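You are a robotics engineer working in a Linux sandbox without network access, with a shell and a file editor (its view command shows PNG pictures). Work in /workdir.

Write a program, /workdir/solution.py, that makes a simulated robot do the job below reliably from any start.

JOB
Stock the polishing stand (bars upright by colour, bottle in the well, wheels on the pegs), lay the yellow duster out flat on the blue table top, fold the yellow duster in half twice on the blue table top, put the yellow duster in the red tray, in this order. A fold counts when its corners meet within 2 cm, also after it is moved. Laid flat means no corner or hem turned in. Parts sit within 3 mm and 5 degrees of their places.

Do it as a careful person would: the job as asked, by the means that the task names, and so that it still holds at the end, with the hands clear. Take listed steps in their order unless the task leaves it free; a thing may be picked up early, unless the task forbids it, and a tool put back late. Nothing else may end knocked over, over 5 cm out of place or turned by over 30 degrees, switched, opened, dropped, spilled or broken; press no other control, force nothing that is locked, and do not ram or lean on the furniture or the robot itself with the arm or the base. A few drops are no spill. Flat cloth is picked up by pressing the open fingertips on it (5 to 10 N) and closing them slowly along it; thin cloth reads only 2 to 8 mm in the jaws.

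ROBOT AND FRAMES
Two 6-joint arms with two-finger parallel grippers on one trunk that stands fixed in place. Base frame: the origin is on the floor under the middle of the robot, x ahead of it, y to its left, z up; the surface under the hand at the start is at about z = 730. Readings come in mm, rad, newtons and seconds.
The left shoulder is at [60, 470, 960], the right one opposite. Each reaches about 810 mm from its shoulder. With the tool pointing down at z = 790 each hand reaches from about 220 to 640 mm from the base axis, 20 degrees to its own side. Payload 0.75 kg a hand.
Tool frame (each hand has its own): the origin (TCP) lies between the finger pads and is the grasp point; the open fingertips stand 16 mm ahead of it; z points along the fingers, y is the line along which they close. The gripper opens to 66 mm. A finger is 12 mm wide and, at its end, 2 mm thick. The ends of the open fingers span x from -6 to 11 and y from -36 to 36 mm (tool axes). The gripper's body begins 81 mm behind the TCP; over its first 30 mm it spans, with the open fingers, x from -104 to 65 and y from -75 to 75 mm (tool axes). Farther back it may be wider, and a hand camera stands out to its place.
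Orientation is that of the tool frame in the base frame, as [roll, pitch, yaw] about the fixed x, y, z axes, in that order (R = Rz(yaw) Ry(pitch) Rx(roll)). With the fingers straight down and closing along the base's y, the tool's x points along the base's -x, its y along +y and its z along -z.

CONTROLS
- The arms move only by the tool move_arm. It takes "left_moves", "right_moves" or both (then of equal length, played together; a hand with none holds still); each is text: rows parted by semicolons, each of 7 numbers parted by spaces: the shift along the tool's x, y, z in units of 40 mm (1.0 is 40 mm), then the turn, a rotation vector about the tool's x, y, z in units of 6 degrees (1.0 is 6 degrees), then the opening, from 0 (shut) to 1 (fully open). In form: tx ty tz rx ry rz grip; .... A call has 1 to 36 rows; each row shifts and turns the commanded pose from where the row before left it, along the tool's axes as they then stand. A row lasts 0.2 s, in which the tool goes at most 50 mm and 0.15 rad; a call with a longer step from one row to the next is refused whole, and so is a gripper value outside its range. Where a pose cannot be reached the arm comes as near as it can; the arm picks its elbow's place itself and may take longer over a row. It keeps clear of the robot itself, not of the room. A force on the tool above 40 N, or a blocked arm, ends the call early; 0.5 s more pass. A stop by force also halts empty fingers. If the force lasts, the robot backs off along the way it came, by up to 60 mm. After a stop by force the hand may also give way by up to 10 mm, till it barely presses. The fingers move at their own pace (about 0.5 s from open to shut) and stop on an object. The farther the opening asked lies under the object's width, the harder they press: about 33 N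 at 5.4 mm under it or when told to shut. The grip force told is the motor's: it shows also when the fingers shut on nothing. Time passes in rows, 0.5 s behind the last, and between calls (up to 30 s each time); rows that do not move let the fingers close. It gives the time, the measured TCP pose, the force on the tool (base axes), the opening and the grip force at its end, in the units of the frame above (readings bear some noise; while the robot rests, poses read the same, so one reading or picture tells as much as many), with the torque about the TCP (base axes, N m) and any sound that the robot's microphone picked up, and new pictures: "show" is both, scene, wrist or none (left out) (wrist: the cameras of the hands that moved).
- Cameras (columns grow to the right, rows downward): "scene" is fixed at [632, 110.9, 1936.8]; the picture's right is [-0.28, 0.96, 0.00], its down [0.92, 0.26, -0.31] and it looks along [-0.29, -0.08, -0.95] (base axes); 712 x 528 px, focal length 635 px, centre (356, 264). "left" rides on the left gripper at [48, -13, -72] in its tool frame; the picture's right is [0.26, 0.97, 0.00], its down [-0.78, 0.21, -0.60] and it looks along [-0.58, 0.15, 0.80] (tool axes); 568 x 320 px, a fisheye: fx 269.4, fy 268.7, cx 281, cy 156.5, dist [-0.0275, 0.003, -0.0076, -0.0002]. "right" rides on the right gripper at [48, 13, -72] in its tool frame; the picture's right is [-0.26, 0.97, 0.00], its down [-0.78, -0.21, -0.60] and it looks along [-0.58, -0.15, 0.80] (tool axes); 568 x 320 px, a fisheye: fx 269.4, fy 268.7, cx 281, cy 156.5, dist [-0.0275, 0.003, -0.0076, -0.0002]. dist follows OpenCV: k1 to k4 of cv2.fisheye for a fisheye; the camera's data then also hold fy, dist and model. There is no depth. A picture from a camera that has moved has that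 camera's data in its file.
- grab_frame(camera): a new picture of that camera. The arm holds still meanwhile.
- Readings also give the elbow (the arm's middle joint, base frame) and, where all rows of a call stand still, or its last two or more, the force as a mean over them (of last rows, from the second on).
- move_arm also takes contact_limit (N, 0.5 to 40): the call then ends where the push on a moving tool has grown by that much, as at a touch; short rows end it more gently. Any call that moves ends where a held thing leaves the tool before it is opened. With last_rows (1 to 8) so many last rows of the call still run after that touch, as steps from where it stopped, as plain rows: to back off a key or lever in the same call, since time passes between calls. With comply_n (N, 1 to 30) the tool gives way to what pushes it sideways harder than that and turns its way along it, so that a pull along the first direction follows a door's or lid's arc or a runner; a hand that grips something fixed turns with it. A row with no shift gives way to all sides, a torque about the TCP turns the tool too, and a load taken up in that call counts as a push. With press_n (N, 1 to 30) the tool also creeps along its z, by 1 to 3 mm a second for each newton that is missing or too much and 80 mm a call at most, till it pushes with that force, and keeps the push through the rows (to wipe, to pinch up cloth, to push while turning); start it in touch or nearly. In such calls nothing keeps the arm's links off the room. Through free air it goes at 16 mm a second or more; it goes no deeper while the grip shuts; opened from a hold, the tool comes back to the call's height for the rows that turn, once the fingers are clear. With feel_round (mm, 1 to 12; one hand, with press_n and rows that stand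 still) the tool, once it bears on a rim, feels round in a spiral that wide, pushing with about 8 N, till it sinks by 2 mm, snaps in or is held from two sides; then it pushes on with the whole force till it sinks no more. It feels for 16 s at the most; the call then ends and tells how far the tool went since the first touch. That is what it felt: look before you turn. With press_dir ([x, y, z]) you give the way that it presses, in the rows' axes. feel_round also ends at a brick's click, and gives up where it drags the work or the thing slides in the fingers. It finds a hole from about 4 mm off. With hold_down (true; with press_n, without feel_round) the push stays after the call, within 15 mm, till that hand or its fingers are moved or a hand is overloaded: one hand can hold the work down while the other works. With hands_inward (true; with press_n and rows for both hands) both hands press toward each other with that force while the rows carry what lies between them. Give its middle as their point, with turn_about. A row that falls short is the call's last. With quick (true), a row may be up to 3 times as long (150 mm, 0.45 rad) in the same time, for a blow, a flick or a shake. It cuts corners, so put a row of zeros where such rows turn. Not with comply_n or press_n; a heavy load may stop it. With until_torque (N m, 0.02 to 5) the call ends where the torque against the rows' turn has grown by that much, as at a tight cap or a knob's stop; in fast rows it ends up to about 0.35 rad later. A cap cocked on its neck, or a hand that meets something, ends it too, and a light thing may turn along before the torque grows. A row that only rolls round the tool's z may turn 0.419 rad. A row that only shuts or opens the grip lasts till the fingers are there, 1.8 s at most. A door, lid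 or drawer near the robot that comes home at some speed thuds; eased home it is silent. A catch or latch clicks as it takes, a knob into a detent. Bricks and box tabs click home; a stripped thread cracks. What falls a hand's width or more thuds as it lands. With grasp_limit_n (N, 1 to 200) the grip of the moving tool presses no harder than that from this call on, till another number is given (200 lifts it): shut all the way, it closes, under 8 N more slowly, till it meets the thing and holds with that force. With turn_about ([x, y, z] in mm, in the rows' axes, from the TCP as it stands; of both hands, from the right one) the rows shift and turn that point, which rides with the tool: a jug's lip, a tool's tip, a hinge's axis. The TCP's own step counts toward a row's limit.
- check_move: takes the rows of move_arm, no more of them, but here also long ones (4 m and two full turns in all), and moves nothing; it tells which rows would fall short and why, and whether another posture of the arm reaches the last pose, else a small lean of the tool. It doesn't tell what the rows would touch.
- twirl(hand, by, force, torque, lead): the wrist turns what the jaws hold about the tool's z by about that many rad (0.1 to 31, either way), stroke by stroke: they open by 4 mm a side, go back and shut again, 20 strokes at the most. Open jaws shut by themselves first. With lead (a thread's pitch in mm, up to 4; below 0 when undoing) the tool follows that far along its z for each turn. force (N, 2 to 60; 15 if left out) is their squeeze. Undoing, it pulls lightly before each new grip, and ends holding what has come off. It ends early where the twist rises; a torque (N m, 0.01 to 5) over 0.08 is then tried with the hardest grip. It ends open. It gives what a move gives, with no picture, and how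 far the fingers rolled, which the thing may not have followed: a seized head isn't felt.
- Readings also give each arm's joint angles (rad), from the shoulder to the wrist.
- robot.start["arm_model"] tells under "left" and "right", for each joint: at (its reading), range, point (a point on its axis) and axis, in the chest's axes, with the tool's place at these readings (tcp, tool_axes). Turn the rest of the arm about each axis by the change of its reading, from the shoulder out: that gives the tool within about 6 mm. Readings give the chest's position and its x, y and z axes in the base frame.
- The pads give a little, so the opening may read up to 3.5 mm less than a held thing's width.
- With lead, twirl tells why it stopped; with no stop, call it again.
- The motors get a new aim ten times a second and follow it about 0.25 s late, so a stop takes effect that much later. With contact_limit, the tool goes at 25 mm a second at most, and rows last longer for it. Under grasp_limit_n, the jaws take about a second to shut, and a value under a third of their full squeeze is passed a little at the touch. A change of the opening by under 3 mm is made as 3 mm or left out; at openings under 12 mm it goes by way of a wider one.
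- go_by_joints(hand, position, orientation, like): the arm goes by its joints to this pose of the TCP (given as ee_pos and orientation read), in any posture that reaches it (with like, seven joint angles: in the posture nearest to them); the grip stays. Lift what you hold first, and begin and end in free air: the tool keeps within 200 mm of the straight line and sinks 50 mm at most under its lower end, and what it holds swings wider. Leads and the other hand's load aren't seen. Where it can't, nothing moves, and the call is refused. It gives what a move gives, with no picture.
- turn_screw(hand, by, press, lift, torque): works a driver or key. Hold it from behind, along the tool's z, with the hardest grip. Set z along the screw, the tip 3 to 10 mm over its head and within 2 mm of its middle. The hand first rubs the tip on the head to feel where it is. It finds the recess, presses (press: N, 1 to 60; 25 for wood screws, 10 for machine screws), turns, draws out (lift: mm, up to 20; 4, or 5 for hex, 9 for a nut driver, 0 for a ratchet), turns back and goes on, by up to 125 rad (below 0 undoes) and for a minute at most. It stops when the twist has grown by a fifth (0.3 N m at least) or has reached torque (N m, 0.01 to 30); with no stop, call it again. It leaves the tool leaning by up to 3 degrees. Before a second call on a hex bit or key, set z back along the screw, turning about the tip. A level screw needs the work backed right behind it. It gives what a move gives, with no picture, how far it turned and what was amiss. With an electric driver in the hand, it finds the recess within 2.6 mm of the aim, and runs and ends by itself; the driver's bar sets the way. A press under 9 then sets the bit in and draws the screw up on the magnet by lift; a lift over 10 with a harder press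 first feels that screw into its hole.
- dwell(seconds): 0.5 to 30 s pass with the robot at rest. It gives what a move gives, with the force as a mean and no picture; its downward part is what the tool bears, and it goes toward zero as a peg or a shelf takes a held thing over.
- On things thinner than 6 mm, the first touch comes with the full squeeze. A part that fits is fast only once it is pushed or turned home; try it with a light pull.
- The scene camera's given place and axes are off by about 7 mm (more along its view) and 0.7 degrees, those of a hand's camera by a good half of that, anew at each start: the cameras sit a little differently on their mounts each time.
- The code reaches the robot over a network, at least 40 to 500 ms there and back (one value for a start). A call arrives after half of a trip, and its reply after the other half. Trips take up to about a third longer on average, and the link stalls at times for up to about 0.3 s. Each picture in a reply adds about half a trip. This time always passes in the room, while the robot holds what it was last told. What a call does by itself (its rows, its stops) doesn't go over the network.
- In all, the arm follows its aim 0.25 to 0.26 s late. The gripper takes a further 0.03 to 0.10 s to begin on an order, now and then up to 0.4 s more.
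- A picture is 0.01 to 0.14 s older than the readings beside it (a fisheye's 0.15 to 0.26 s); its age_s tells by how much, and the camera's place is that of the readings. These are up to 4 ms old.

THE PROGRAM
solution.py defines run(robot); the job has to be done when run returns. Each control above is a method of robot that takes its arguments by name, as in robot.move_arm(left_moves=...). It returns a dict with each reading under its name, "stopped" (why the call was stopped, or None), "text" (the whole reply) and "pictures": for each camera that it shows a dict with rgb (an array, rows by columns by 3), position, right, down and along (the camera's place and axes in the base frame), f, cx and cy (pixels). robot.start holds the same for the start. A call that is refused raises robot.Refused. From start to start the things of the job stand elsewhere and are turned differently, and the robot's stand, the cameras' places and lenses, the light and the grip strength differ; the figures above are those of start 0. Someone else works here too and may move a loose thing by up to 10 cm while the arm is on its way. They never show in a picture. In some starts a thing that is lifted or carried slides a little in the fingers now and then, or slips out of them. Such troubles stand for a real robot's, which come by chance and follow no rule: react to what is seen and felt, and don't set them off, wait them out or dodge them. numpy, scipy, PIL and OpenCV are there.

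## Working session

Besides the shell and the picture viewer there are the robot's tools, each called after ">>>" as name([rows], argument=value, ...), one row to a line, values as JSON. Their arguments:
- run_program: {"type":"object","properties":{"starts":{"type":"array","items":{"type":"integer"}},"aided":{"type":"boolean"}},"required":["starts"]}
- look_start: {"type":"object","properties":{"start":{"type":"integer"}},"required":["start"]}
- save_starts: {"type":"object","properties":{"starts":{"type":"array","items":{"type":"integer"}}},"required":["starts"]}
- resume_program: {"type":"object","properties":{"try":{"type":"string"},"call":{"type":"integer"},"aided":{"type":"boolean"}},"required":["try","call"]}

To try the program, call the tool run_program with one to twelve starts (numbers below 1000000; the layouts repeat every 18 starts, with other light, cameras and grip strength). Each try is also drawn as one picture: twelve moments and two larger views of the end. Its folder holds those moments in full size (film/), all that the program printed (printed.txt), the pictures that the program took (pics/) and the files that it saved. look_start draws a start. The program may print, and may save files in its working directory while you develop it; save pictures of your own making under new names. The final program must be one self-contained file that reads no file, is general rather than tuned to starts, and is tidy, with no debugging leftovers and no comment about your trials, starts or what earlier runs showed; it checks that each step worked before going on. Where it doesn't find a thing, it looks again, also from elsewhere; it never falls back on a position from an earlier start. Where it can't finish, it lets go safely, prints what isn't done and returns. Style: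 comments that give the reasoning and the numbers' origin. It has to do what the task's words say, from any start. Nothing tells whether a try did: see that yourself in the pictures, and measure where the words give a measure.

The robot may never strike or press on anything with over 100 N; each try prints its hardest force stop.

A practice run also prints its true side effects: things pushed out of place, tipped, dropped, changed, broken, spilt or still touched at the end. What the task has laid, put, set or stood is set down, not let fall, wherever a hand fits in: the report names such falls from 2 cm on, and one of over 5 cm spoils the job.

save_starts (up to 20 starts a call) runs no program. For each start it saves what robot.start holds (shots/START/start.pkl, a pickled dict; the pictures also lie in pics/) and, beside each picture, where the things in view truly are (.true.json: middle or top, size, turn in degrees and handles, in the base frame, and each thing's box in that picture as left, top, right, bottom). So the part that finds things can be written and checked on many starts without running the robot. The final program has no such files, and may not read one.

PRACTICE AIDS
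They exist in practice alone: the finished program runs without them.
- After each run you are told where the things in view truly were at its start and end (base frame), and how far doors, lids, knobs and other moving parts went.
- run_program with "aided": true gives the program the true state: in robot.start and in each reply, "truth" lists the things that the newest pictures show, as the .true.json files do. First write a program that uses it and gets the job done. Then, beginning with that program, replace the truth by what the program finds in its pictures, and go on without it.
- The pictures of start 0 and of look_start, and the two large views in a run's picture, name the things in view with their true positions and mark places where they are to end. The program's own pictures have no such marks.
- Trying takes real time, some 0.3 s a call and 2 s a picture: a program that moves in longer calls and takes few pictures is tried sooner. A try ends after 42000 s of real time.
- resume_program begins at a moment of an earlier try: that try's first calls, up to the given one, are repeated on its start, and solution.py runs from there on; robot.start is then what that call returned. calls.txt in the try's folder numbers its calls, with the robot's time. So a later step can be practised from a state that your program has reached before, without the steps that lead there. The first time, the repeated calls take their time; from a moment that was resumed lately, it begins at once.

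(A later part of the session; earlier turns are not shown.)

```bash
cd /workdir; dev/o.sh 1; python3 dev/raw.py 3 0.8 137_start64:all
```

```text
04:42
runs/137_start64
[272 JOB turn_strip(w,c,92,(420,80)); c=rel(w,'turned'); both(w,c,spy=True); hang2(w,spy=True,x=325,p0=15,p1=20,comb=12); c=rel(w,'h4')
[273 room 0.27
[281 = turned [[149,73,1],[-145,70,1],[-147,74,2],[145,72,3]] top 14 GAP [(5,4),(5,4)] [296. 148.] short 3 fill 0.997 -2 None
[281 gap [30.] 0.20 0.43
[290 held 4.20 4.80 [3.4 6.  3.2] [ 3.1 -6.6  6.1]
[293 held [[542,154,1],[310,156,1],[308,159,2],[537,152,3]] top 31.00
[293 room [0.21,0.42] [44,35]
[295 hung [[513,157,18],[511,139,13],[498,148,13],[525,144,23]] top 158.00
[295 room [0.02,-0.33] [26,24]
[296 TEXT left hand out of reach,approached as far as the arm can: row 13 (row 13: joint 6 at its end (1 is at the shoulder); short by 4.0 mm and 0.07 rad)
[297 down [[461,169,7],[459,154,2],[450,160,1],[463,158,6]] top 66.00
[303 = h4 [[74,81,1],[72,66,1],[63,71,1],[75,71,3]] top 27 GAP [15 15] [145. 154.] short 9 fill 0.990 -2 None
```

View /workdir/v/a.png

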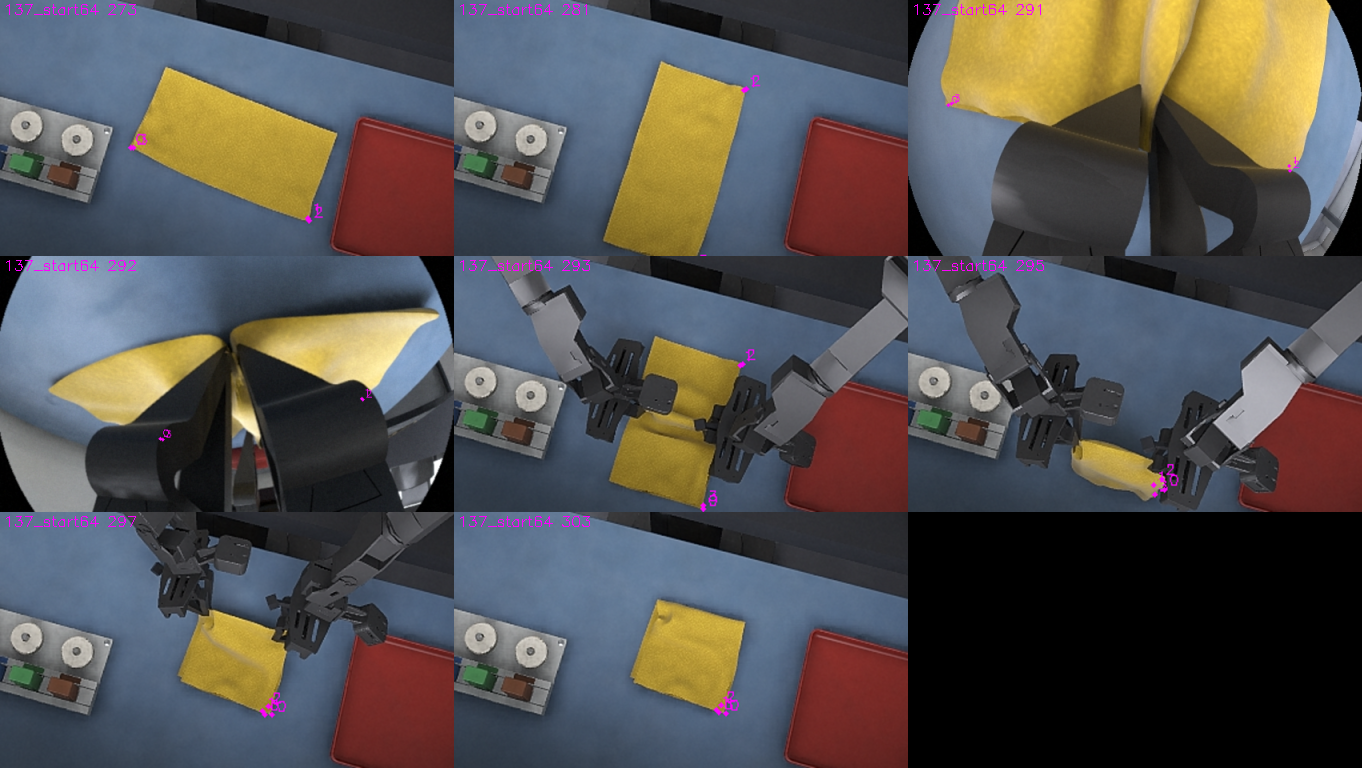

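```bash
cd /workdir
cat dev/dry.py; cat dev/t63.py; grep -n "def press" -A16 src/*.py | cut -d- -f3-; grep -n "def settle" -A16 src/*.py | cut -d- -f3-; grep -n "def play" -A48 src/30_world.py | cut -d- -f2-
```

```text
"""dry run helpers: restore a checkpoint with a fake robot that follows paths exactly"""
from off import *
import types
def restore(path):
    w=Folder.__new__(Folder); w.left=Arm.__new__(Arm); w.right=Arm.__new__(Arm); w.arms=(w.left,w.right); w.sightings=[]
    class U(pickle.Unpickler):
        def persistent_load(s,i): return Pose(i[1],i[2]) if i[0]=='Pose' else getattr(w,i[1]) if i[0]=='Arm' else Part(i[1],Pose(i[2],i[3])) if i[0]=='Part' else None
    d=U(open(path,'rb')).load(); w.__dict__.update(d['w'])
    for k,v in d['arms'].items(): getattr(w,k).__dict__.update(v)
    w.truth=d['truth']; w.log=[]
    def play(paths,openings=None,pressing=False,**o):
        for arm,path in paths.items():
            qs=np.array([arm.q]+[arm.solve(p) for p in path]); jump=np.abs(np.diff(qs,axis=0)).max()
            if jump>0.5: print('   JUMP',arm.name,jump.round(2))
            arm.read_q=arm.solve(path[-1])-arm.offset
            if openings and arm in openings: arm.width=arm.opening=max(2.5,np.atleast_1d(openings[arm])[-1])
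        w.log.append(paths)
    def still(openings,rows=1,**o):
        for arm,v in openings.items(): arm.width=arm.opening=max(2.5,np.atleast_1d(v)[-1])
    w.play=play; w.hold_still=still; w.press=lambda arm,f,way: play({arm:[arm.pose.raised(-9)]})
    return w
def note(*a):
    if a[0] not in ('pressed','pinched') or (a[0]=='pressed' and VERB): print('  ',*[('%.2f'%x if isinstance(x,float) else x) for x in a])
VERB=False
lib.note=note
import traceback; lib.traceback=traceback
from dry import *
import dry
lib.cloth_truth=lib.report=lambda *a:None
for run in list(range(48,58))+[61,62]:
    cks=sorted(glob.glob('/workdir/runs/109_start%d/ck*.pkl'%run))
    w=restore(cks[1]); print('==',run,run%18,w.table.p[:2],np.round(w.lane),w.bed,round(w.tray.yaw/DEG))
    w.look=lambda *a: types.SimpleNamespace(number=0)
    c=cloth_in(load('/workdir/runs/101_start41/v223.pkl')); c.outline+=w.bed-c.middle; c.middle=w.bed
    def stats(tag):
        cols=w.obstacles()
        for arm in w.arms:
            P=[p for l in w.log for p in l.get(arm,[])]
            if P: print('  ',tag,arm.name,'room %.2f gap %.1f low %.1f'%(min(arm.room(p) for p in P),min(cols.clearance(p(hand_points(8))) for p in P),min(p(HAND_BODY)[:,2].min() for p in P)-730))
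        w.park(); w.log=[]
    try:
        w.fold_across(c); end=(tips(w.left)+tips(w.right))[:2]/2; stats('f1')
        ahead=rot_z(SKEW)[:2,0]; mid=end+(73-20)*ahead
        c=cloth_in(load('/workdir/runs/101_start41/v239.pkl')); m,a,sz=c.frame(); c.outline=(c.outline-m)@rot_z(SKEW-angle_of(a))[:2,:2].T+mid
        c2=copy.copy(c); m2=np.array([mid[0]+10,w.lane[1]-95+25-73])
        c2.outline=(c.outline-c.frame()[0])@np.c_[ahead,left_of(ahead)]*(1,.5)@np.array([ahead,left_of(ahead)])+m2
        w.duster=lambda h=0:c2
        w.fold_along(c); stats('f2')
        w.into_tray(c2); stats('tray')
    except Lost: print('LOST',traceback.format_exc()[-400:])
src/10_arm.py:205:    def press(self, arm, force, way):
        """Creep straight down, by about `way` mm, till the hand pushes with `force`."""
        rows = min(36, int(max(0.0, way) / 3.2) + 4)        # through the air it creeps 16 mm a second
        self.play({arm: [arm.pose.raised(-1.5)] * rows}, pressing=True,
                  press_n=force, press_dir=list(arm.aim_R.T @ -UP))

    def settle(self, goals, within=1.2, tries=3):
        """Correct what friction has left between the hands and their goals."""
        for _ in range(tries):
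            off = {arm: [goal] for arm, goal in goals.items()
                   if norm((arm.pose.p - goal.p) * [1, 1, 0.5]) > within}
            if not off:
                return
            self.play(off)
src/10_arm.py:211:    def settle(self, goals, within=1.2, tries=3):
        """Correct what friction has left between the hands and their goals."""
        for _ in range(tries):
            off = {arm: [goal] for arm, goal in goals.items()
                   if norm((arm.pose.p - goal.p) * [1, 1, 0.5]) > within}
            if not off:
                return
            self.play(off)
```

```bash
cd /workdir; cat src/10_arm.py
```

```text
# ---------------------------------------------------------------- arms

ROW_MM, ROW_RAD = 48.0, 0.145           # just under what a row may do


class Arm:
    """One arm. Its joint angles are taken in the right arm's sense and always with the elbow up."""

    def __init__(self, name, start):
        self.name = name
        model = start["arm_model"][name]
        points, chest = np.array(model["point"]), np.array([0.0, 0.0, start["chest position"][2]])
        upper = points[3] - points[1]
        self.shoulder = points[1] + chest
        self.upper, self.fore = norm(upper), norm(points[5] - points[3])
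        self.hand = norm(np.array(model["tcp"]) - points[5])
        self.crook = np.arctan2(norm(upper[:2]), upper[2]) - model["at"][1]
        ranges = np.delete(np.array(model["range"]), 2, axis=0)
        # Stay off the joints' ends, off the stretched elbow and off the straight wrist.
        self.low = np.maximum(ranges[:, 0] + 0.08, [-9, -9, self.crook + 0.27, -2.0, 0.2, -9])
        self.high = np.minimum(ranges[:, 1] - 0.06, [9, 9, 2.75, 2.0, 9, 9])
        self.offset = np.zeros(6)       # true joint angles less their readings, found by calibration
        self.side = np.zeros(6)         # the way each joint last moved, -1 to 1
        self.slack = np.zeros(3)        # how far the aim lies inside what the hand presses on
        self.aim_R = DOWN.copy()        # rows are given in the commanded axes; they start straight down
        self.opening = FULL_OPEN
        self.read(start)

    def read(self, reply):
        turn = Rotation.from_euler("xyz", reply[self.name + "_orientation"]).as_matrix()
        self.read_pose = Pose(reply[self.name + "_ee_pos"], turn)
        self.read_q = self.solve(self.read_pose)
        self.width = reply[self.name + "_width"]
        self.force = np.array(reply[self.name + "_contact_force"])

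    @property
    def q(self):
        return self.read_q + self.offset

    @property
    def pose(self):
        return self.forward(self.q)

    def joints_at(self, q):
        """Elbow and wrist."""
        heading = rot_z(q[0])
        elbow = self.shoulder + heading @ rot_y(q[1] + self.crook)[:, 2] * self.upper
        return elbow, elbow + heading @ rot_y(q[1] + q[2])[:, 2] * self.fore

    def forward(self, q):
        R = rot_z(q[0]) @ rot_y(q[1] + q[2]) @ rot_z(q[3]) @ rot_y(q[4]) @ rot_z(q[5])
        return Pose(self.joints_at(q)[1] + self.hand * R[:, 2], R)

    def solve(self, pose):
        """Joint angles for a tool pose; beyond its reach the arm comes out stretched."""
        w = pose.p - self.hand * pose.R[:, 2] - self.shoulder
        cos_bend = (w @ w - self.upper ** 2 - self.fore ** 2) / (2 * self.upper * self.fore)
        bend = np.arccos(np.clip(cos_bend, -1, 1))
        slope = np.arctan2(np.hypot(w[0], w[1]), w[2])
        slope -= np.arctan2(self.fore * np.sin(bend), self.upper + self.fore * np.cos(bend))
        heading = np.arctan2(w[1], w[0])
        M = (rot_z(heading) @ rot_y(slope + bend)).T @ pose.R
        return np.array([heading, slope - self.crook, bend + self.crook, np.arctan2(M[1, 2], M[0, 2]),
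                         np.arccos(np.clip(M[2, 2], -1, 1)), np.arctan2(M[2, 1], -M[2, 0])])

    def room(self, pose):
        """How far the joint nearest to its limit stays off it; below zero the pose is out of reach."""
        q = self.solve(pose)
        return min((q - self.low).min(), (self.high - q).min())

    def play(self, q):
        """How far friction leaves each joint behind its aim: half the gap between the step responses
        in the two directions. It grows with the load, so at the shoulder with the wrist's reach."""
        reach = norm((self.joints_at(q)[1] - self.shoulder)[:2])
        return np.array([2.2, 2.5 + 0.028 * reach, 4.0, 2.0, 2.0, 1.0]) * 1e-3

    def aims(self, path):
        """Poses to command so that the true hand runs through `path`, friction allowed for."""
        last, side = self.q, self.side.copy()
        poses, sides = [self.forward(self.read_q + self.play(last) * side).moved(self.slack)], [side]
        for pose in path:
            q = np.clip(self.solve(pose), self.low - 0.05, self.high + 0.05)
            side = np.clip(side + (q - last) / 1e-3, -1, 1)     # a step of 2 mrad counts as a reversal
            poses.append(self.forward(q - self.offset + self.play(q) * side))
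            sides.append(side)
            last = q
        return poses, sides

    def swing(self, goal, here=None, speed=34.0):
        """A path through free air: the TCP on a straight line, the wrist unwinding as its joints must."""
        here = here or self.pose
        q0, q1 = self.solve(here), self.solve(goal)

        def along(part):
            by_joints = self.forward(q0 + part * (q1 - q0))
            return Pose(here.p + part * (goal.p - here.p), by_joints.R)

        steps = [along(part) for part in np.linspace(0, 1, 9)]
        if min(self.room(pose) for pose in steps[1:-1]) < min(0.0, self.room(here)):
            def along(part):
                return self.forward(q0 + part * (q1 - q0))
            steps = [along(part) for part in np.linspace(0, 1, 9)]
        return [along(part) for part in eased(rows_needed(steps, speed))]


def rows_needed(poses, speed):
    pairs = list(zip(poses, poses[1:]))
    return max(sum(norm(b.p - a.p) for a, b in pairs) / speed,
               sum(norm(rotvec(b.R @ a.R.T)) for a, b in pairs) / 0.11)


def eased(rows):
    """Fractions of a way that takes `rows` rows at full speed, with a soft start and stop."""
    count = int(np.ceil(rows + (1.5 if rows > 1 else 0.5)))
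    index = np.arange(count) + 0.5
    pace = np.minimum(1.0, np.minimum(index, count - index) / 1.5)
    return np.cumsum(pace) / pace.sum()


def line(start, goal, speed=30.0):
    """A straight path, `speed` mm a row at the most."""
    return [start.toward(goal, part) for part in eased(rows_needed([start, goal], speed))]


def through(poses, speed=30.0):
    return [pose for a, b in zip(poses, poses[1:]) for pose in line(a, b, speed)]


class Mover:
    """Plays paths of true tool poses on the robot."""

    def __init__(self, robot):
        self.robot = robot
        self.left, self.right = Arm("left", robot.start), Arm("right", robot.start)
        self.arms = (self.left, self.right)

    def other(self, arm):
        return self.left if arm is self.right else self.right

    def play(self, paths, openings=None, pressing=False, **options):
        """Run {arm: poses}. `openings` gives an arm one width, or one for each pose.

        With `pressing` the path ends against something. Returns why the robot stopped, or None.
        """
        count = max(len(path) for path in paths.values())
        tracks = {}
        for arm, path in paths.items():
            widths = list(np.atleast_1d((openings or {}).get(arm, arm.opening)))
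            widths += widths[-1:] * (count - len(widths))
            tracks[arm] = (*arm.aims(list(path) + [path[-1]] * (count - len(path))), widths)
        rows = {arm: [] for arm in paths}
        for i in range(count):
            pieces = max(max(norm(aims[i + 1].p - aims[i].p) / ROW_MM,
                             norm(rotvec(aims[i + 1].R @ aims[i].R.T)) / ROW_RAD)
                         for aims, _, _ in tracks.values())
            pieces = int(pieces / (3 if options.get("quick") else 1)) + 1
            for arm, (aims, sides, widths) in tracks.items():
                step = ((aims[i + 1].p - aims[i].p) / pieces, rotvec(aims[i + 1].R @ aims[i].R.T) / pieces)
                rows[arm] += [(*step, widths[i], sides[i + 1])] * pieces
        stopped = None
        for first in range(0, len(next(iter(rows.values()))), 36):
            stopped = self.send({arm: rows[arm][first:first + 36] for arm in paths}, options)
            if stopped:
                break
        for arm, path in paths.items():
            short = path[-1].p[2] - arm.pose.p[2]
            arm.slack = min(0.0, short) * UP if pressing and not stopped else np.zeros(3)
        return stopped

    def send(self, rows, options):
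        texts, turns = {}, {}
        for arm, steps in rows.items():
            R, lines, turns[arm] = arm.aim_R, [], []
            for shift, turn, width, _ in steps:
                numbers = [*(R.T @ shift / 40), *(R.T @ turn / (6 * DEG)), np.clip(width / FULL_OPEN, 0, 1)]
                lines.append(" ".join("%.5f" % number for number in numbers))
                R = rot(turn) @ R
                turns[arm].append(R)
            texts[arm.name + "_moves"] = ";".join(lines)
        reply = self.robot.move_arm(**texts, **options)
        for arm in self.arms:
            arm.read(reply)
        for arm, steps in rows.items():
            done = -1
            if reply["stopped"]:
                words = reply["stopped"].replace(":", " ").replace(",", " ").split()
                numbers = [int(b) for a, b in zip(words, words[1:]) if a == "row" and b.isdigit()]
                done = min(numbers[0], len(steps)) - 1 if numbers else -1
            arm.aim_R, arm.opening, arm.side = turns[arm][done], steps[done][2], steps[done][3]
            if norm(rotvec(arm.aim_R @ arm.read_pose.R.T)) > 5 * DEG:
                arm.aim_R = arm.read_pose.R     # the robot has taken its aim back to where it stands
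        return reply["stopped"]

    def go(self, arm, *goals, speed=30.0, opening=None, **options):
        """Straight lines through the goals."""
        openings = None if opening is None else {arm: opening}
        return self.play({arm: through([arm.pose, *goals], speed)}, openings, **options)

    def hold_still(self, openings, rows=1, **options):
        """Rows without motion, in which the fingers go to {arm: width, or one width for each row}."""
        steps = {arm: [(np.zeros(3), np.zeros(3), width, arm.side) for width in np.resize(widths, rows)]
                 for arm, widths in openings.items()}
        return self.send(steps, options)

    def press(self, arm, force, way):
        """Creep straight down, by about `way` mm, till the hand pushes with `force`."""
        rows = min(36, int(max(0.0, way) / 3.2) + 4)        # through the air it creeps 16 mm a second
        self.play({arm: [arm.pose.raised(-1.5)] * rows}, pressing=True,
                  press_n=force, press_dir=list(arm.aim_R.T @ -UP))

    def settle(self, goals, within=1.2, tries=3):
        """Correct what friction has left between the hands and their goals."""
        for _ in range(tries):
            off = {arm: [goal] for arm, goal in goals.items()
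                   if norm((arm.pose.p - goal.p) * [1, 1, 0.5]) > within}
            if not off:
                return
            self.play(off)
```

```bash
cd /workdir; grep -E 'pressed|held ' runs/137_start64/out.txt | cut -c1-170; grep -h -B3 'pinched both' runs/124_start6[4-6]/out.txt | grep -E 'pressed|both' | head -12 | cut -c1-150
cat > dev/t80.py <<'EOF'
from dry import *
w=restore('/workdir/runs/135_start64/ck281.pkl')
a,b=w.right,w.left
print('gap: spacing, la, lb')
for sp in (108,116,122):
    for la in (24,30,36):
        print(sp,la,[(lb,int(hands_gaps([tips_at(at((400,sp),0),np.pi/2,-lb*DEG)],[tips_at(at((400,0),0),np.pi/2,la*DEG)])[0,0])) for lb in (0,5,10,15,20)])
def rng(f,xs):
    ok=[x for x in xs if f(x)>0.02]; return (int(ok[0]),int(ok[-1])) if ok else None
for h in (90,75):
  for la in (24,30,36):
    print('right h',h,'la',la,'xmax at y=20,70,110 for (z,pitch)',[[(rng(lambda x:a.room(tips_at(at((x,y),z),h*DEG,la*DEG,-p*DEG)),range(250,600,5)) or (0,0))[1] for y in (20,70,110)] for z,p in ((0,0),(145,0),(145,15),(145,30))])
  for lb in (5,12,20):
    print('left h',h,'lb',lb,'xmin at y=140,190,230 for pitch',[[(rng(lambda x:b.room(tips_at(at((x,y),10),h*DEG,-lb*DEG,-p*DEG)),range(250,600,5)) or (0,0))[0] for y in (140,190,230)] for p in (0,10,20,30)])
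EOF
cd dev; python3 t80.py
```

```text
[277 662s 15w] pressed left [384.6  86.3 733. ] [-0.7 -1.1  3. ] [-5.2  4.4  8.8] heading -6.99 lean 0.00
[285 686s 74w] pressed right [420.2  21.5 732.9] [2.5 3.6 2.9] [-5.  -5.9  9.5] heading 87.74 lean 24.00
[289 695s 121w] pressed left [425.7 132.2 735.9] [ 2.6 -3.7  5.8] [-3.7  2.6  7.6] heading 87.74 lean 20.00
[290 700s 151w] held 4.20 4.80 [3.4 6.  3.2] [ 3.1 -6.6  6.1]
[293 700s 159w] held CLOTH [[542, 154, 1], [310, 156, 1], [308, 159, 2], [537, 152, 3]] top 31.00 open 0.41
[259 611s 897w] pressed left [417.4 216.2 732.8] [ 1.2 -2.1  2.8] [-2.5  0.9 12.8] heading -88.51 lean 0.00
[263 621s 916w] pressed right [424.5 -57.8 730.4] [1.3 1.5 0.5] [-6.1 -7.3 10.8] heading 91.49 lean 0.00
[264 629s 946w] pinched both 4.80 5.10
[672 1993s 3275w] pressed right [409.6 -77.8 730.7] [0.8 0.6 0.8] [-6.8 -6.2 11. ] heading 84.12 lean 0.00
[676 2003s 3293w] pressed left [439.4 194.4 732.9] [ 2.  -2.3  2.9] [-6.1  2.5  9.9] heading -95.88 lean 0.00
[677 2013s 3318w] pinched both 4.80 2.40
[861 2582s 4138w] pressed right [421.2 -50.3 730.7] [2.3 1.2 0.8] [-5.  -5.8  9.9] heading 88.09 lean 0.00
[865 2592s 4160w] pressed left [430.8 223.8 732.9] [ 2.5 -1.7  2.9] [-6.6  4.9 10.3] heading -91.91 lean 0.00
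[866 2600s 4185w] pinched both 4.80 4.50
[250 483s 658w] pressed right [399.2 -16.7 736.5] [0.8 1.6 6.5] [-6.2 -8.1  8.4] heading 89.61 lean 0.00
[254 492s 685w] pressed left [402.2 258.2 732.6] [ 1.8 -0.4  2.7] [-0.5  1.3 13.3] heading -90.39 lean 0.00
[255 502s 723w] pinched both 4.20 2.60
gap: spacing, la, lb
108 24 [(0, -19), (5, -7), (10, 2), (15, 13), (20, 20)]
108 30 [(0, -5), (5, 7), (10, 17), (15, 28), (20, 35)]
108 36 [(0, 9), (5, 16), (10, 23), (15, 32), (20, 39)]
116 24 [(0, -11), (5, 0), (10, 10), (15, 21), (20, 27)]
116 30 [(0, 2), (5, 15), (10, 25), (15, 36), (20, 43)]
116 36 [(0, 17), (5, 24), (10, 31), (15, 40), (20, 47)]
122 24 [(0, -5), (5, 5), (10, 16), (15, 26), (20, 33)]
122 30 [(0, 8), (5, 21), (10, 31), (15, 41), (20, 48)]
122 36 [(0, 23), (5, 30), (10, 37), (15, 45), (20, 53)]
right h 90 la 24 xmax at y=20,70,110 for (z,pitch) [[470, 415, 360], [485, 430, 375], [535, 485, 430], [590, 535, 485]]
right h 90 la 30 xmax at y=20,70,110 for (z,pitch) [[485, 435, 385], [505, 455, 410], [555, 505, 460], [595, 555, 510]]
right h 90 la 36 xmax at y=20,70,110 for (z,pitch) [[495, 450, 400], [525, 480, 435], [570, 525, 485], [595, 570, 530]]
left h 90 lb 5 xmin at y=140,190,230 for pitch [[250, 250, 250], [250, 250, 250], [250, 250, 250], [250, 250, 250]]
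left h 90 lb 12 xmin at y=140,190,230 for pitch [[250, 250, 250], [250, 310, 340], [250, 440, 470], [250, 250, 585]]
left h 90 lb 20 xmin at y=140,190,230 for pitch [[250, 250, 250], [345, 355, 350], [465, 480, 480], [575, 595, 595]]
right h 75 la 24 xmax at y=20,70,110 for (z,pitch) [[490, 435, 375], [505, 450, 395], [540, 485, 425], [580, 520, 455]]
right h 75 la 30 xmax at y=20,70,110 for (z,pitch) [[510, 460, 405], [530, 480, 430], [565, 515, 460], [595, 550, 490]]
right h 75 la 36 xmax at y=20,70,110 for (z,pitch) [[525, 475, 425], [550, 505, 465], [590, 540, 495], [595, 575, 525]]
left h 75 lb 5 xmin at y=140,190,230 for pitch [[250, 250, 250], [250, 250, 265], [305, 385, 430], [250, 250, 565]]
left h 75 lb 12 xmin at y=140,190,230 for pitch [[250, 250, 250], [250, 290, 305], [400, 430, 440], [535, 550, 555]]
left h 75 lb 20 xmin at y=140,190,230 for pitch [[250, 250, 250], [275, 270, 250], [400, 385, 335], [510, 450, 450]]
```

```bash
cd /workdir; cp src/80_fold.py dev/80_fold_f2t.py; cp dev/folds.py dev/folds_old3.py; python3 - <<'EOF'
s=open('src/80_fold.py').read()
i=s.index('class Folder'); j=s.index('    def scoop(')
new='''K = dict(span=48, inset=12, insetF=12, la=34, lb=6, tension=0, sweep=60, comb=22, combz=11, spy=False, speed=20, t1=4)  # dbg


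class Folder(Spreader):

    def lay_double(self, apart, span, end, leans=None):
        """Lift the duster by the middle line that both hands hold, so that the halves hang down evenly and no
        corner is bent in the jaws. Then draw it back onto the table, with the hems trailing."""
        here, hang = (tips(self.left) + tips(self.right)) / 2, HALF - span / 2 + 3
        # The hems touch down at once and are swept 60 mm along the table, so that they can't turn under.
        # Then the hands come down on the arc on which a chain that drags on the table is just taut.
        lay = [(hang + K["sweep"] - 12, hang + 2), (hang, 0.86 * hang), (0.72 * hang, 0.72 * hang), (0.45 * hang, 0.56 * hang),
               (0.2 * hang, 0.32 * hang), (3, 22), (0, 10)]
        self.carry_both([at(here, 0.3 * hang), at(here, 0.6 * hang), at(here, hang + 25), at(end + (hang + K["sweep"]) * X, hang + 25)], apart, 15, leans=leans)
        if K["spy"]: peek(self, "hung")  # dbg
        self.carry_both([at(end + step * X, height) for step, height in lay], apart, K["speed"], leans=leans)
        if K["spy"]: peek(self, "down")  # dbg

    def fold_first(self, cloth):
        """The first fold, along the middle line that runs from hand to hand."""
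        _, ahead, _ = cloth.frame()
        corners = cloth.quad()
        right, left = (corners[np.argsort(side * corners @ left_of(ahead))[:2]].mean(0) for side in (1, -1))
        across = unit(left - right)
        centre, width = cloth.chord((left + right) / 2, across, 24)
        pair = self.best_pair(*(self.pinch_options(arm, centre + side * (width / 2 - 8) * across, across, (0,), SPINE_SPAN)
                                for arm, side in zip(self.arms, (1, -1))))
        if not pair:
            self.slide(cloth, -angle_of(ahead), self.bed - (5, 8))
            raise Lost
        # A little tension, and the slack that the duster lay with, keep the fold straight between the hands.
        apart = self.pinch_both(*pair[1:], SPINE_SPAN, together=True) + K["t1"] + np.clip(0.7 * (SIDE - width), 0, 6)
        self.lay_double(apart, SPINE_SPAN, np.array([SPINE_X, self.bed[1]]))
        self.let_go(*self.arms)

    def place(self, cloth, angle, goal, height):
        """Turn the folded duster on the table and slide it to a goal. Returns its outline there."""
        self.slide(cloth, angle, goal, height)
        self.park()
        return self.duster(height)

    def fold_second(self, cloth):
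        """The second fold, made like the first. For that the strip is turned till it points away from the robot."""
        middle, ahead, size = cloth.frame()
        goal = np.array([405.0, min(max(125.0, self.lane[0] + HALF / 2 + 12), self.lane[1] - HALF / 2 - 45)])
        if size[0] < size[1]:
            cloth = self.place(cloth, np.pi / 2 - angle_of(ahead) + 4 * DEG, goal, 2 * LAYER)
            report(self, "turned", cloth)  # dbg
            middle, ahead, size = cloth.frame()
        across, heading = left_of(ahead), angle_of(ahead) + np.pi / 2
        centre, width = cloth.chord(middle, across, 24)
        # Where the layers differ in width, the left hand has to get the narrower one too.
        insets = (K["insetF"] + max(0.0, 2 * (width - HALF - 2)), K["inset"])
        left, right = (cloth.chord(centre + side * (width / 2 - 25) * across, ahead)[0] + side * (25 - inset) * across
                       for side, inset in zip((1, -1), insets))
        leans = np.array([K["lb"], K["la"]]) * DEG
        held = self.pinch_both(tips_at(at(left, 0), heading, -leans[0]), tips_at(at(right, 0), heading, leans[1]), K["span"], together=True)
        note("apart", norm(left - right), held)
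        if K["spy"]: peek(self, "held")  # dbg
        self.lay_double(norm(left - right) + K["tension"], K["span"], np.array([SPINE_X, goal[1]]), leans)
        # The far fingers stay while the jaws open, and then stroke down what stood in them.
        widths, poses = np.array([13.0, 30.0, 48.0]), {arm: arm.pose for arm in self.arms}
        self.play({arm: [pose.moved((-width / 2, 0, 0)) for width in widths] for arm, pose in poses.items()}, {arm: widths for arm in poses})
        self.play({arm: through([arm.pose, *(arm.pose.moved((-step, 0, TABLE_Z + height - tips(arm)[2]))
                                             for step, height in ((K["comb"], K["combz"]), (K["comb"], 70)))], 10) for arm in self.arms})

'''
s=s[:i]+new+s[j:]
s=s.replace('''SKEW = -8 * DEG                         # laid so turned, the strip asks for less of the right arm's reach
SPINE_X = PLATFORM_X + 145''','''SPINE_X = PLATFORM_X + 135''')
s=s.replace('''        self.scoop(cloth)
        arm, way''','''        if not self.turned:
            cloth = self.place(cloth, -np.pi / 2 - angle_of(cloth.frame()[1]) - 3 * DEG, np.array([min(self.tray.p[0], 420), self.lane[1] - 143]), 3 * LAYER)
            self.turned = True
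            report(self, "placed", cloth)  # dbg
        self.scoop(cloth)
        arm, way''')
s=s.replace('self.fold_across','self.fold_first').replace('self.fold_along','self.fold_second')
s=s.replace("        as_before = lambda","        self.turned = False\n        as_before = lambda").replace("class Folder(Spreader):\n","class Folder(Spreader):\n    turned = False\n")
open('src/80_fold.py','w').write(s)
s=open('src/60_hands.py').read()
s=s.replace('''toe=0.0, fling=(), yaw=0.0):''','''toe=0.0, fling=(), leans=None):''')
s=s.replace('''        and side by side, facing `yaw`. With `toe` they turn the ends of what they hold away from the robot."""''','''        and side by side. With `toe` they turn the ends of what they hold away from the robot. They lean apart
        as far as they have to, or by `leans`."""''')
s=s.replace("yaws, spans = yaw + undone * wrap(angle_of(left - right) - np.pi / 2 - yaw),","yaws, spans = undone * wrap(angle_of(left - right) - np.pi / 2),")
s=s.replace('''                     least_lean(span), self.rolls[arm.name] - side * toe) for x, y, z, turn, span in stations], len(fling))''','''                     least_lean(span) if leans is None else leans[side < 0], self.rolls[arm.name] - side * toe)
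            for x, y, z, turn, span in stations], len(fling))''')
open('src/60_hands.py','w').write(s)
s=open('src/70_duster.py').read()
i=s.index('    def slide('); j=s.index('    def trail(')
s=s[:i]+'''    def slide(self, cloth, angle, goal, height=0.0):
        """Press both open fingertips on the duster's middle, and turn and shift it on the table."""
        arm, parts = self.left, eased(max(abs(angle) / 0.09, norm(goal - cloth.middle) / 8))
        # The fingers stand along the duster's longer side, whichever way round leaves the wrist more room.
        _, ahead, size = cloth.frame()
        easiest = bearing(arm, (goal + cloth.middle) / 2) - angle / 2
        heading = easiest + wrap(2 * (angle_of(ahead) + np.pi / 2 * (size[0] > size[1]) - easiest)) / 2
        for lean in np.arange(0, 37, 9) * DEG:
            spots = [at(cloth.middle + part ** 2 * (goal - cloth.middle), height / 2) for part in [0, *parts]]
            path = [tips_at(spot, bearing(arm, spot), lean, roll=heading + part * angle - bearing(arm, spot))
                    for spot, part in zip(spots, [0, *parts])]
            if min(arm.room(pose) for pose in [hovering(path[0], 75), *path]) > 0.02:
                break
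        note("SLIDE", angle / DEG, cloth.middle, goal, lean / DEG)
        self.touch(arm, path[0], FULL_OPEN, 4)
        self.stroke(arm, [pose.raised(tips(arm)[2] - spots[0][2]) for pose in path[1:]], FULL_OPEN, 4)
        self.go(arm, hovering(arm.pose, FLIGHT), speed=15)
        self.true_hem = X

'''+s[j:]
open('src/70_duster.py','w').write(s)
s=open('dev/folds.py').read()
open('dev/folds.py','w').write(s[:s.index('def lay_points')]+s[s.index('def survey'):s.index('def straddle')]+'''def f2(w, c, tray=True, **k):
    K.update(k); w.fold_second(c); c = rel(w, 'f2')
    if tray: w.into_tray(c); c = rel(w, 'tray')
    return c
''')
EOF
cat > dev/t81.py <<'EOF'
from dry import *
for h,r in ((0.3,0.5),(-1,2)): print(heading_of(tips_at(at((400,0),0),h,0,roll=r)),h+r)
EOF
./b.sh main_k5; cd dev; python3 t81.py; cd ..; echo "f2(w,c,spy=True)" > dev/queue.txt
```

```text
0.7999999999999999 0.8
1.0 1
```

```bash
cd /workdir; python3 - <<'EOF'
s=open('src/70_duster.py').read()
i=s.index('        # The fingers stand along'); j=s.index('            if min(arm.room(pose) for pose in [hovering(path[0], 75)')
s=s[:i]+'''        heading = bearing(arm, (goal + cloth.middle) / 2) - angle / 2
        if height:                      # folded, it is steered best with the fingers along its longer side
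            _, ahead, size = cloth.frame()
            heading += wrap(2 * (angle_of(ahead) + np.pi / 2 * (size[0] > size[1]) - heading)) / 2
        for lean in np.array([0, 9, -9, 18, -18, 27, 36]) * DEG:
            path = [tips_at(at(cloth.middle + part ** 2 * (goal - cloth.middle), height / 2), heading + part * angle, lean)
                    for part in [0, *parts]]
'''+s[j:]
s=s.replace("tips(arm)[2] - spots[0][2]","arm.pose.p[2] - path[0].p[2]")
open('src/70_duster.py','w').write(s)
EOF
./b.sh main_k5
```

```text
(no output)
```

>>> resume_program(try="129_start64", call=272, aided=true)

```text
start 64: the program ran to its end; ended at 707 s after 19 calls; force stops 0; side effects: duster is still touched; picture: runs/138_start64/film.png
truly, at the start (base frame, mm): compound bar middle [349.0, -170.0, 766.0], turned 67.0 degrees; compound bar middle [390.0, -274.0, 766.0], turned -53.0 degrees; compound bar middle [391.0, -39.0, 766.0], turned -106.0 degrees; felt wheel middle [259.0, -108.0, 739.0], turned 2.0 degrees; felt wheel middle [256.0, -188.0, 739.0], turned 94.0 degrees; felt wheel middle [317.0, -275.0, 739.0], turned 72.0 degrees; polish bottle middle [299.0, -360.0, 770.0], turned -42.0 degrees; yellow duster middle [465.0, 96.0, 748.0], its own corners [[476.0, 79.0, 731.0], [472.0, -24.0, 731.0], [410.0, 76.0, 790.0], [486.0, 240.0, 731.0]], 27% lying open; blue table top top [442.0, 80.0, 730.0], turned 90.0 degrees; red tray top [400.0, 375.0, 734.0], turned 90.0 degrees
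truly, at the end (base frame, mm): compound bar middle [512.0, -142.0, 774.0], turned 90.0 degrees; compound bar middle [512.0, -202.0, 774.0], turned 90.0 degrees; compound bar middle [512.0, -263.0, 774.0], turned -90.0 degrees; felt wheel middle [450.0, -314.0, 747.0], turned 150.0 degrees; felt wheel middle [450.0, -230.0, 747.0], turned 105.0 degrees; felt wheel middle [450.0, -146.0, 747.0], turned 43.0 degrees; polish bottle middle [511.0, -329.0, 778.0], turned -23.0 degrees; yellow duster middle [399.0, 98.0, 735.0], its own corners [[541.0, 72.0, 731.0], [320.0, 217.0, 731.0], [321.0, 221.0, 732.0], [537.0, 74.0, 733.0]], 42% lying open; blue table top top [442.0, 80.0, 730.0], turned 90.0 degrees; red tray top [400.0, 375.0, 734.0], turned 90.0 degrees; red tray middle [400.0, 375.0, 742.0], turned -90.0 degrees
truly, parts that move: brown spares box left lid wing turns from 90 (shut) to 0 (open) degrees: 0 at the start, 0 to 0 on the way, 0 at the end; brown spares box lid flap turns from 90 (shut) to 0 (open) degrees: 0 at the start, 0 to 0 on the way, 0 at the end; brown spares box lid turns from 90 (shut) to 0 (open) degrees: 0 at the start, 0 to 0 on the way, 0 at the end; brown spares box left back ear turns from 90 (shut) to 0 (open) degrees: 0 at the start, 0 to 0 on the way, 0 at the end; brown spares box back wall turns from 90 (shut) to 0 (open) degrees: -0 at the start, -0 to -0 on the way, -0 at the end
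```

```bash
cd /workdir; dev/o.sh 1; python3 dev/tv.py 4 0.8 130,130 138_start64:tag==
```

```text
04:47
runs/138_start64
[272 JOB f2(w,c,spy=True)
[273 SLIDE 100.99 [386.9  90.7] [405. 125.] 0.00
[281 = turned [[141,70,1],[-153,44,1],[-156,48,2],[137,69,3]] top 27 GAP [(5,5),(5,4)] [279. 148.] short 10 fill 1.001 -38 None
[290 pinched both 5.40 3.90
[290 apart 123.90 117.06
[291 held [[541,72,1],[320,217,1],[321,221,2],[537,74,3]] top 31.00
[291 Traceback (most recent call last):
  File "solution.py",line 2646,in run
    exec(job,globals(),dict(w=w,c=cloth))
    ~~~~^^^^^^^^^^^^^^^^^^^^^^^^^^^^^^^^^^^^
  File "<string>",line 1,in <module>
  File "solution.py",line 2639,in f2
    K.update(k); w.fold_second(c); c = rel(w,'f2')
                 ~~~~~~~~~~~~~^^^
  File "solution.py",line 2427,in fold_second
    self.lay_double(norm(left - right) + K["tension"],K["span"],np.array([SPINE_X,goal[1]]),leans)
    ~~~~~~~~~~~~~~~^^^^^^^^^^^^^^^^^^^^^^^^^^^^^^^^^^^^^^^^^^^^^^^^^^^^^^^^^^^^^^^^^^^^^^^^^^^^^^^^^^^
  File "solution.py",line 2381,in lay_double
    self.carry_both([at(here,0.3 * hang),at(here,0.6 * hang),at(here,hang + 25),at(end + (hang + K["sweep"]) * X,hang + 25)],apart,15,leans=leans)
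    ~~~~~~~~~~~~~~~^^^^^^^^^^^^^^^^^^^^^^^^^^^^^^^^^^^^^^^^^^^^^^^^^^^^^^^^^^^^^^^^^^^^^^^^^^^^^^^^^^^^^^^^^^^^^^^^^^^^^^^^^^^^^^^^^^^^^^^^^^^^^^^^^^^^^^^^^
  File "solution.py",line 1908,in carry_both
    reaching(arm,(x,y,z) + side * span / 2 * rot_z(turn / 200)[:,1],turn / 200 - side * np.pi / 2,
    ~~~~~~~~^^^^^^^^^^^^^^^^^^^^^^^^^^^^^^^^^^^^^^^^^^^^^^^^^^^^^^^^^^^^^^^^^^^^^^^^^^^^^^^^^^^^^^^^^^^
             least_lean(span) if leans is None else leans[side < 0],self.rolls[arm.name] - side * toe)
             ^^^^^^^^^^^^^^^^^^^^^^^^^^^^^^^^^^^^^^^^^^^^^^^^^^^^^^^^^^^^^^^^^^^^^^^^^^^^^^^^^^^^^^^^^^
  File "solution.py",line 1782,in reaching
    leans = np.maximum(least,np.arcsin(np.sin(TILTS) * np.cos(off)))
ValueError: operands could not be broadcast together with shapes (0,2) (35,) 
Traceback (most recent call last):
  File "/workdir/dev/tv.py", line 31, in <module>
    show(ims,int(sys.argv[1]),1,labels)
    ~~~~^^^^^^^^^^^^^^^^^^^^^^^^^^^^^^^
  File "/workdir/dev/off.py", line 17, in show
    def show(ims,cols=2,s=1,labels=None,out='/workdir/v/a.png'): mont(ims,cols,s,out,labels)
                                                                 ~~~~^^^^^^^^^^^^^^^^^^^^^^^
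  File "/workdir/mont.py", line 4, in mont
    h=max(i.shape[0] for i in ims);w=max(i.shape[1] for i in ims)
ValueError: max() iterable argument is empty
```

View /workdir/v/a.png

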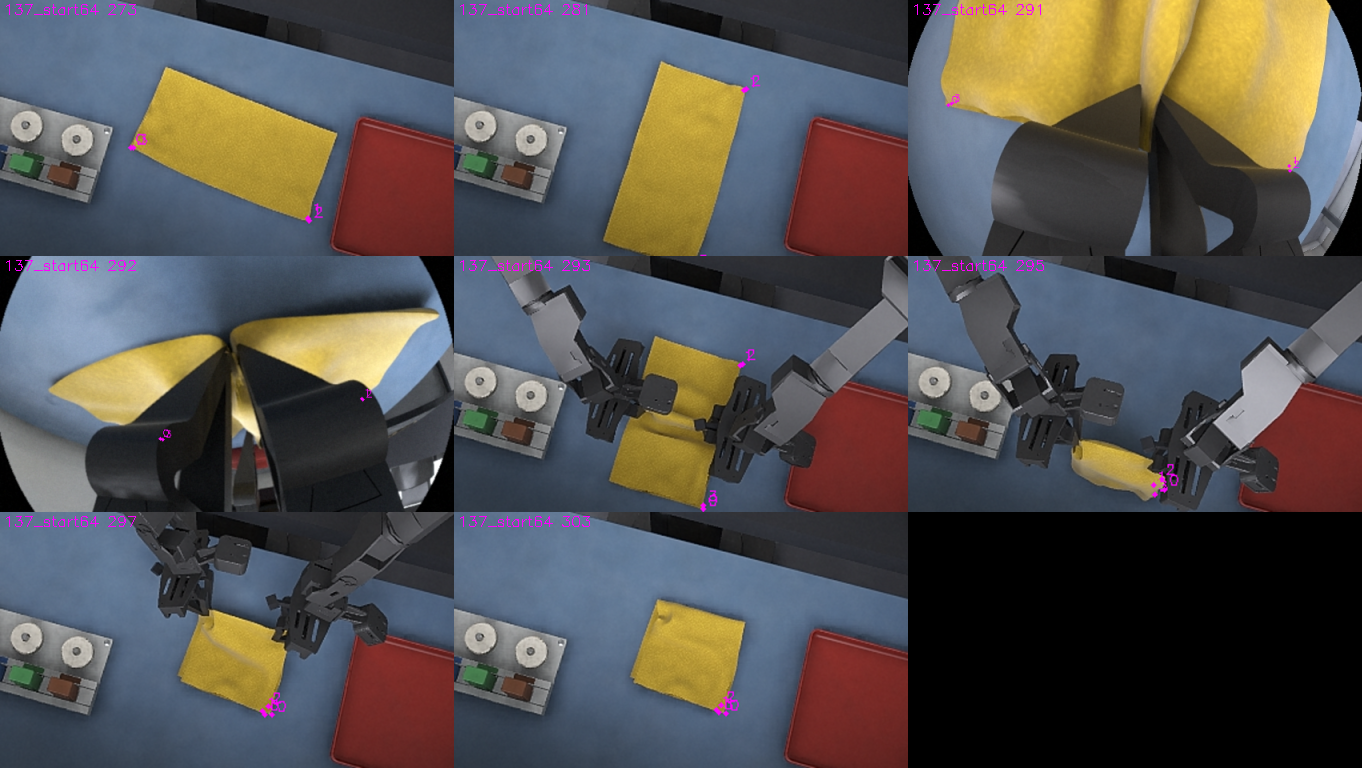

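```bash
cd /workdir; grep pressed runs/138_start64/out.txt | cut -c1-140; sed -n '274,281p' runs/138_start64/calls.txt | cut -c1-100; python3 dev/tv.py 4 1.2 200,200 138_start64:273,281,291
```

```text
[277 665s 12w] pressed left [387.5  90.1 733.1] [ 0.5 -0.5  0.6] [-2.2  2.  11.5] heading 173.01 lean 0.00
[285 688s 52w] pressed right [366.2  49.5 733.9] [2.8 3.7 3.9] [-3.3 -6.7  9.5] heading 51.61 lean 34.00
[289 698s 78w] pressed left [444.5 140.2 734.3] [ 1.2 -0.   4.3] [-2.1  2.6 10.7] heading 51.61 lean 6.00
274 660.4 s move_arm
275 662.2 s move_arm
276 663.2 s move_arm
277 665.2 s move_arm
278 670.4 s move_arm
279 673.0 s move_arm
280 677.5 s move_arm
281 677.8 s grab_frame
```

View /workdir/v/a.png

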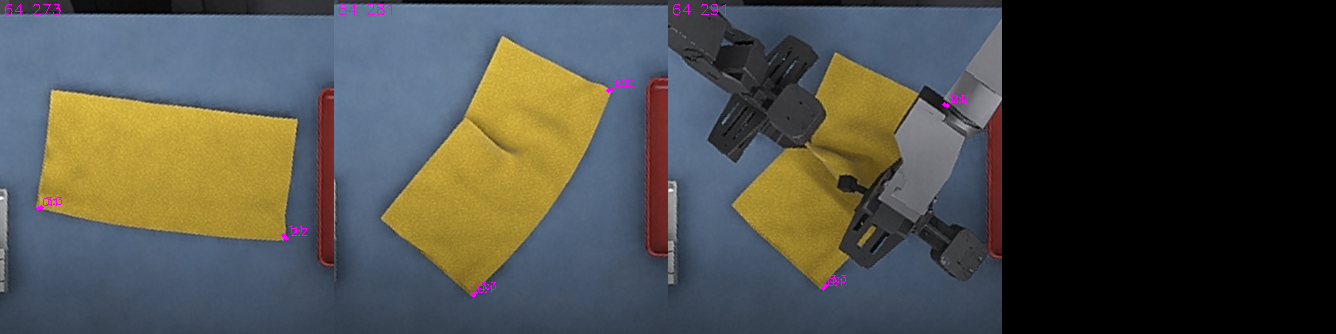

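```bash
cd /workdir; python3 - <<'EOF'
s=open('src/80_fold.py').read()
i=s.index('    def fold_second('); j=s.index('        across, heading = left_of(ahead)')
s=s[:i]+'''    def swivel(self, cloth):
        """Turn the strip till it points away from the robot, with its fold at the left: only so do both hands reach
        its middle. A fingertip draws each end along, for twisted at its middle it would buckle."""
        middle, ahead, size = cloth.frame()
        yaw = angle_of(left_of(ahead) if size[0] < size[1] else ahead)
        goal, paths = np.array([405.0, min(137.0, np.mean(self.lane) + 20)]), {}
        for arm, side in ((self.right, -1), (self.left, 1)):
            spots = [at(middle + part ** 2 * (goal - middle) + side * (105 + 3 * part) * rot_z(yaw - part * yaw)[:2, 0], LAYER)
                     for part in [0, *eased(max(abs(yaw) / 0.1, norm(goal - middle) / 8))]]
            for lean in np.arange(10, 41, 6) * DEG:
                paths[arm] = [tips_at(spot, bearing(arm, spot), lean) for spot in spots]
                if min(arm.room(pose) for pose in paths[arm]) > 0.08:
                    break
            note("swivel", lean / DEG, min(arm.room(pose) for pose in paths[arm]), min(self.obstacles().clearance(pose(hand_points(0))) for pose in paths[arm]))
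            self.touch(arm, paths[arm][0], 0, 3)
        note("gaps", min(hands_gaps([a], [b]).min() for a, b in zip(paths[self.left], paths[self.right])), min(forearm_gap(self.left, a, b) for a, b in zip(paths[self.left], paths[self.right])))
        # The soft arms keep up the push if their aims stay as deep under the table top as they are now.
        self.play({arm: [pose.moved(arm.pose.p + arm.slack - path[0].p) for pose in path[1:]] for arm, path in paths.items()}, pressing=True)
        note("swivelled", [(tips(arm) - (0, 0, 730), arm.force) for arm in self.arms])
        self.play({arm: line(arm.pose, arm.pose.raised(30), 15) for arm in self.arms})
        self.let_go(*self.arms)

    def fold_second(self, cloth):
        """The second fold, made like the first."""
        middle, ahead, size = cloth.frame()
'''+s[j:]
s=s.replace('''the left hand has to get the narrower one too.
        insets = (K["insetF"] + max(0.0, 2 * (width - HALF - 2)), K["inset"])''','''the right hand has to get the narrower one too.
        insets = (K["inset"], K["insetF"] + max(0.0, 2 * (width - HALF - 2)))''')
s=s.replace("inset=12, insetF=12","inset=10, insetF=15")
s=s.replace('''                 (self.fold_second,''','''                 (self.swivel, 2 * LAYER, lambda cloth: cloth.folded(SIDE) and cloth.frame()[2][0] > 200 and cloth.frame()[1][0] > np.cos(10 * DEG)),
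                 (self.fold_second,''')
open('src/80_fold.py','w').write(s)
s=open('src/60_hands.py').read()
s=s.replace("leans[side < 0]","leans[int(side < 0)]")
open('src/60_hands.py','w').write(s)
s=open('dev/folds.py').read()
s=s.replace("K.update(k); w.fold_second","K.update(k); w.swivel(c); c = rel(w, 'turned'); w.fold_second")
open('dev/folds.py','w').write(s)
EOF
cat > dev/t82.py <<'EOF'
from dry import *
import dry,sys
lib.cloth_truth=lib.report=lambda *a:None
if len(sys.argv)<2: lib.note=lambda *a: print('    ',*a) if 'TIGHT' in a[0] else None
def put(c,m2,angle,scale=(1,1)):
    c=copy.copy(c); m,a,sz=c.frame(); c.outline=((c.outline-m)@np.c_[a,left_of(a)]*scale)@rot_z(angle)[:2,:2].T+m2; c.middle=np.array(m2,float); return c
flat=cloth_in(load('/workdir/runs/101_start41/v223.pkl')); strip=cloth_in(load('/workdir/runs/135_start64/v273.pkl'))
seen=set()
for run in list(range(48,58))+[61,62]:
    cks=sorted(glob.glob('/workdir/runs/109_start%d/ck*.pkl'%run)); w=restore(cks[1]); key=tuple(np.round((w.table.p[:2]-(43,30))/50))
    if key in seen: continue
    seen.add(key); out=[]
    w.look=lambda *a: types.SimpleNamespace(number=0)
    def stats(tag):
        cols=w.obstacles(); s=tag
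        for arm in w.arms:
            P=[p for l in w.log for p in l.get(arm,[])]
            if P: s+=' %s(%.2f %d %d)'%(arm.name[0],min(arm.room(p) for p in P),min(cols.clearance(p(hand_points(8))) for p in P),min(p(HAND_BODY)[:,2].min() for p in P)-730)
        out.append(s); w.park(); w.log=[]
    try:
        w.fold_first(put(flat,w.bed,0)); end=(w.log[-2][w.left][-1](PINCH)+w.log[-2][w.right][-1](PINCH))[:2]/2; stats('f1')
        w.swivel(put(strip,end+(53,0),0)); mid=(w.log[-3][w.left][-1](PINCH)+w.log[-3][w.right][-1](PINCH))[:2]/2; stats('sw')
        w.fold_second(put(strip,mid,-np.pi/2)); stats('f2')
        def place(c,angle,goal,h): w.slide(c,angle,goal,h); stats('pl'); return put(c,goal,0)
        w.place=place; w.into_tray(put(strip,(SPINE_X+50,mid[1]),0,(1,.5))); stats('tray')
    except Lost: print('LOST',traceback.format_exc()[-400:])
    print(w.table.p[:2].round(),' | '.join(out))
EOF
./b.sh main_k5; cd dev; python3 t82.py
```

```text
Traceback (most recent call last):
  File "/workdir/dev/t82.py", line 23, in <module>
    w.fold_second(put(strip,mid,-np.pi/2)); stats('f2')
    ~~~~~~~~~~~~~^^^^^^^^^^^^^^^^^^^^^^^^^
  File "/workdir/dev/lib.py", line 2444, in fold_second
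    self.lay_double(norm(left - right) + K["tension"], K["span"], np.array([SPINE_X, goal[1]]), leans)
                                                                                     ^^^^
NameError: name 'goal' is not defined
```

```bash
cd /workdir; sed -i 's/np.array(\[SPINE_X, goal\[1\]\]), leans/np.array([SPINE_X, middle[1]]), leans/' src/80_fold.py; ./b.sh main_k5; cd dev; python3 t82.py
```

```text
[387.  33.] f1 l(0.45 14 77) r(0.17 15 72) | sw l(0.15 -23 57) r(0.21 6 66) | f2 l(0.39 13 79) r(0.11 13 25) | pl l(0.31 36 80) | tray l(0.30 0 24)
[437. 129.] f1 l(0.34 42 77) r(0.05 22 77) | sw l(0.20 18 66) r(0.13 -6 38) | f2 l(0.26 13 79) r(0.09 13 25) | pl l(0.42 88 80) | tray l(0.46 2 24)
[489. 177.] f1 l(0.29 44 77) r(0.05 36 52) | sw l(0.14 45 66) r(0.13 -5 38) | f2 l(0.26 13 79) r(0.09 13 25) | pl l(0.42 94 80) | tray l(0.46 5 24)
[441.  32.] f1 l(0.45 43 76) r(0.19 26 76) | sw l(0.15 31 57) r(0.21 6 66) | f2 l(0.39 13 79) r(0.11 13 25) | pl l(0.31 63 80) | tray l(0.41 1 24)
[444.  81.] f1 l(0.41 43 77) r(0.06 28 76) | sw l(0.20 24 66) r(0.11 2 57) | f2 l(0.31 13 79) r(0.09 13 25) | pl l(0.41 64 80) | tray l(0.44 2 24)
[493. 228.] f1 l(0.24 43 77) r(0.05 16 21) | sw l(0.09 38 66) r(0.12 -7 27) | f2 l(0.26 13 79) r(0.09 13 25) | pl l(0.42 94 80) | tray l(0.41 5 24)
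[486.  80.] f1 l(0.41 43 77) r(0.08 59 77) | sw l(0.20 42 66) r(0.11 2 57) | f2 l(0.31 13 79) r(0.05 13 25) | pl l(0.37 68 80) | tray l(0.43 5 24)
```

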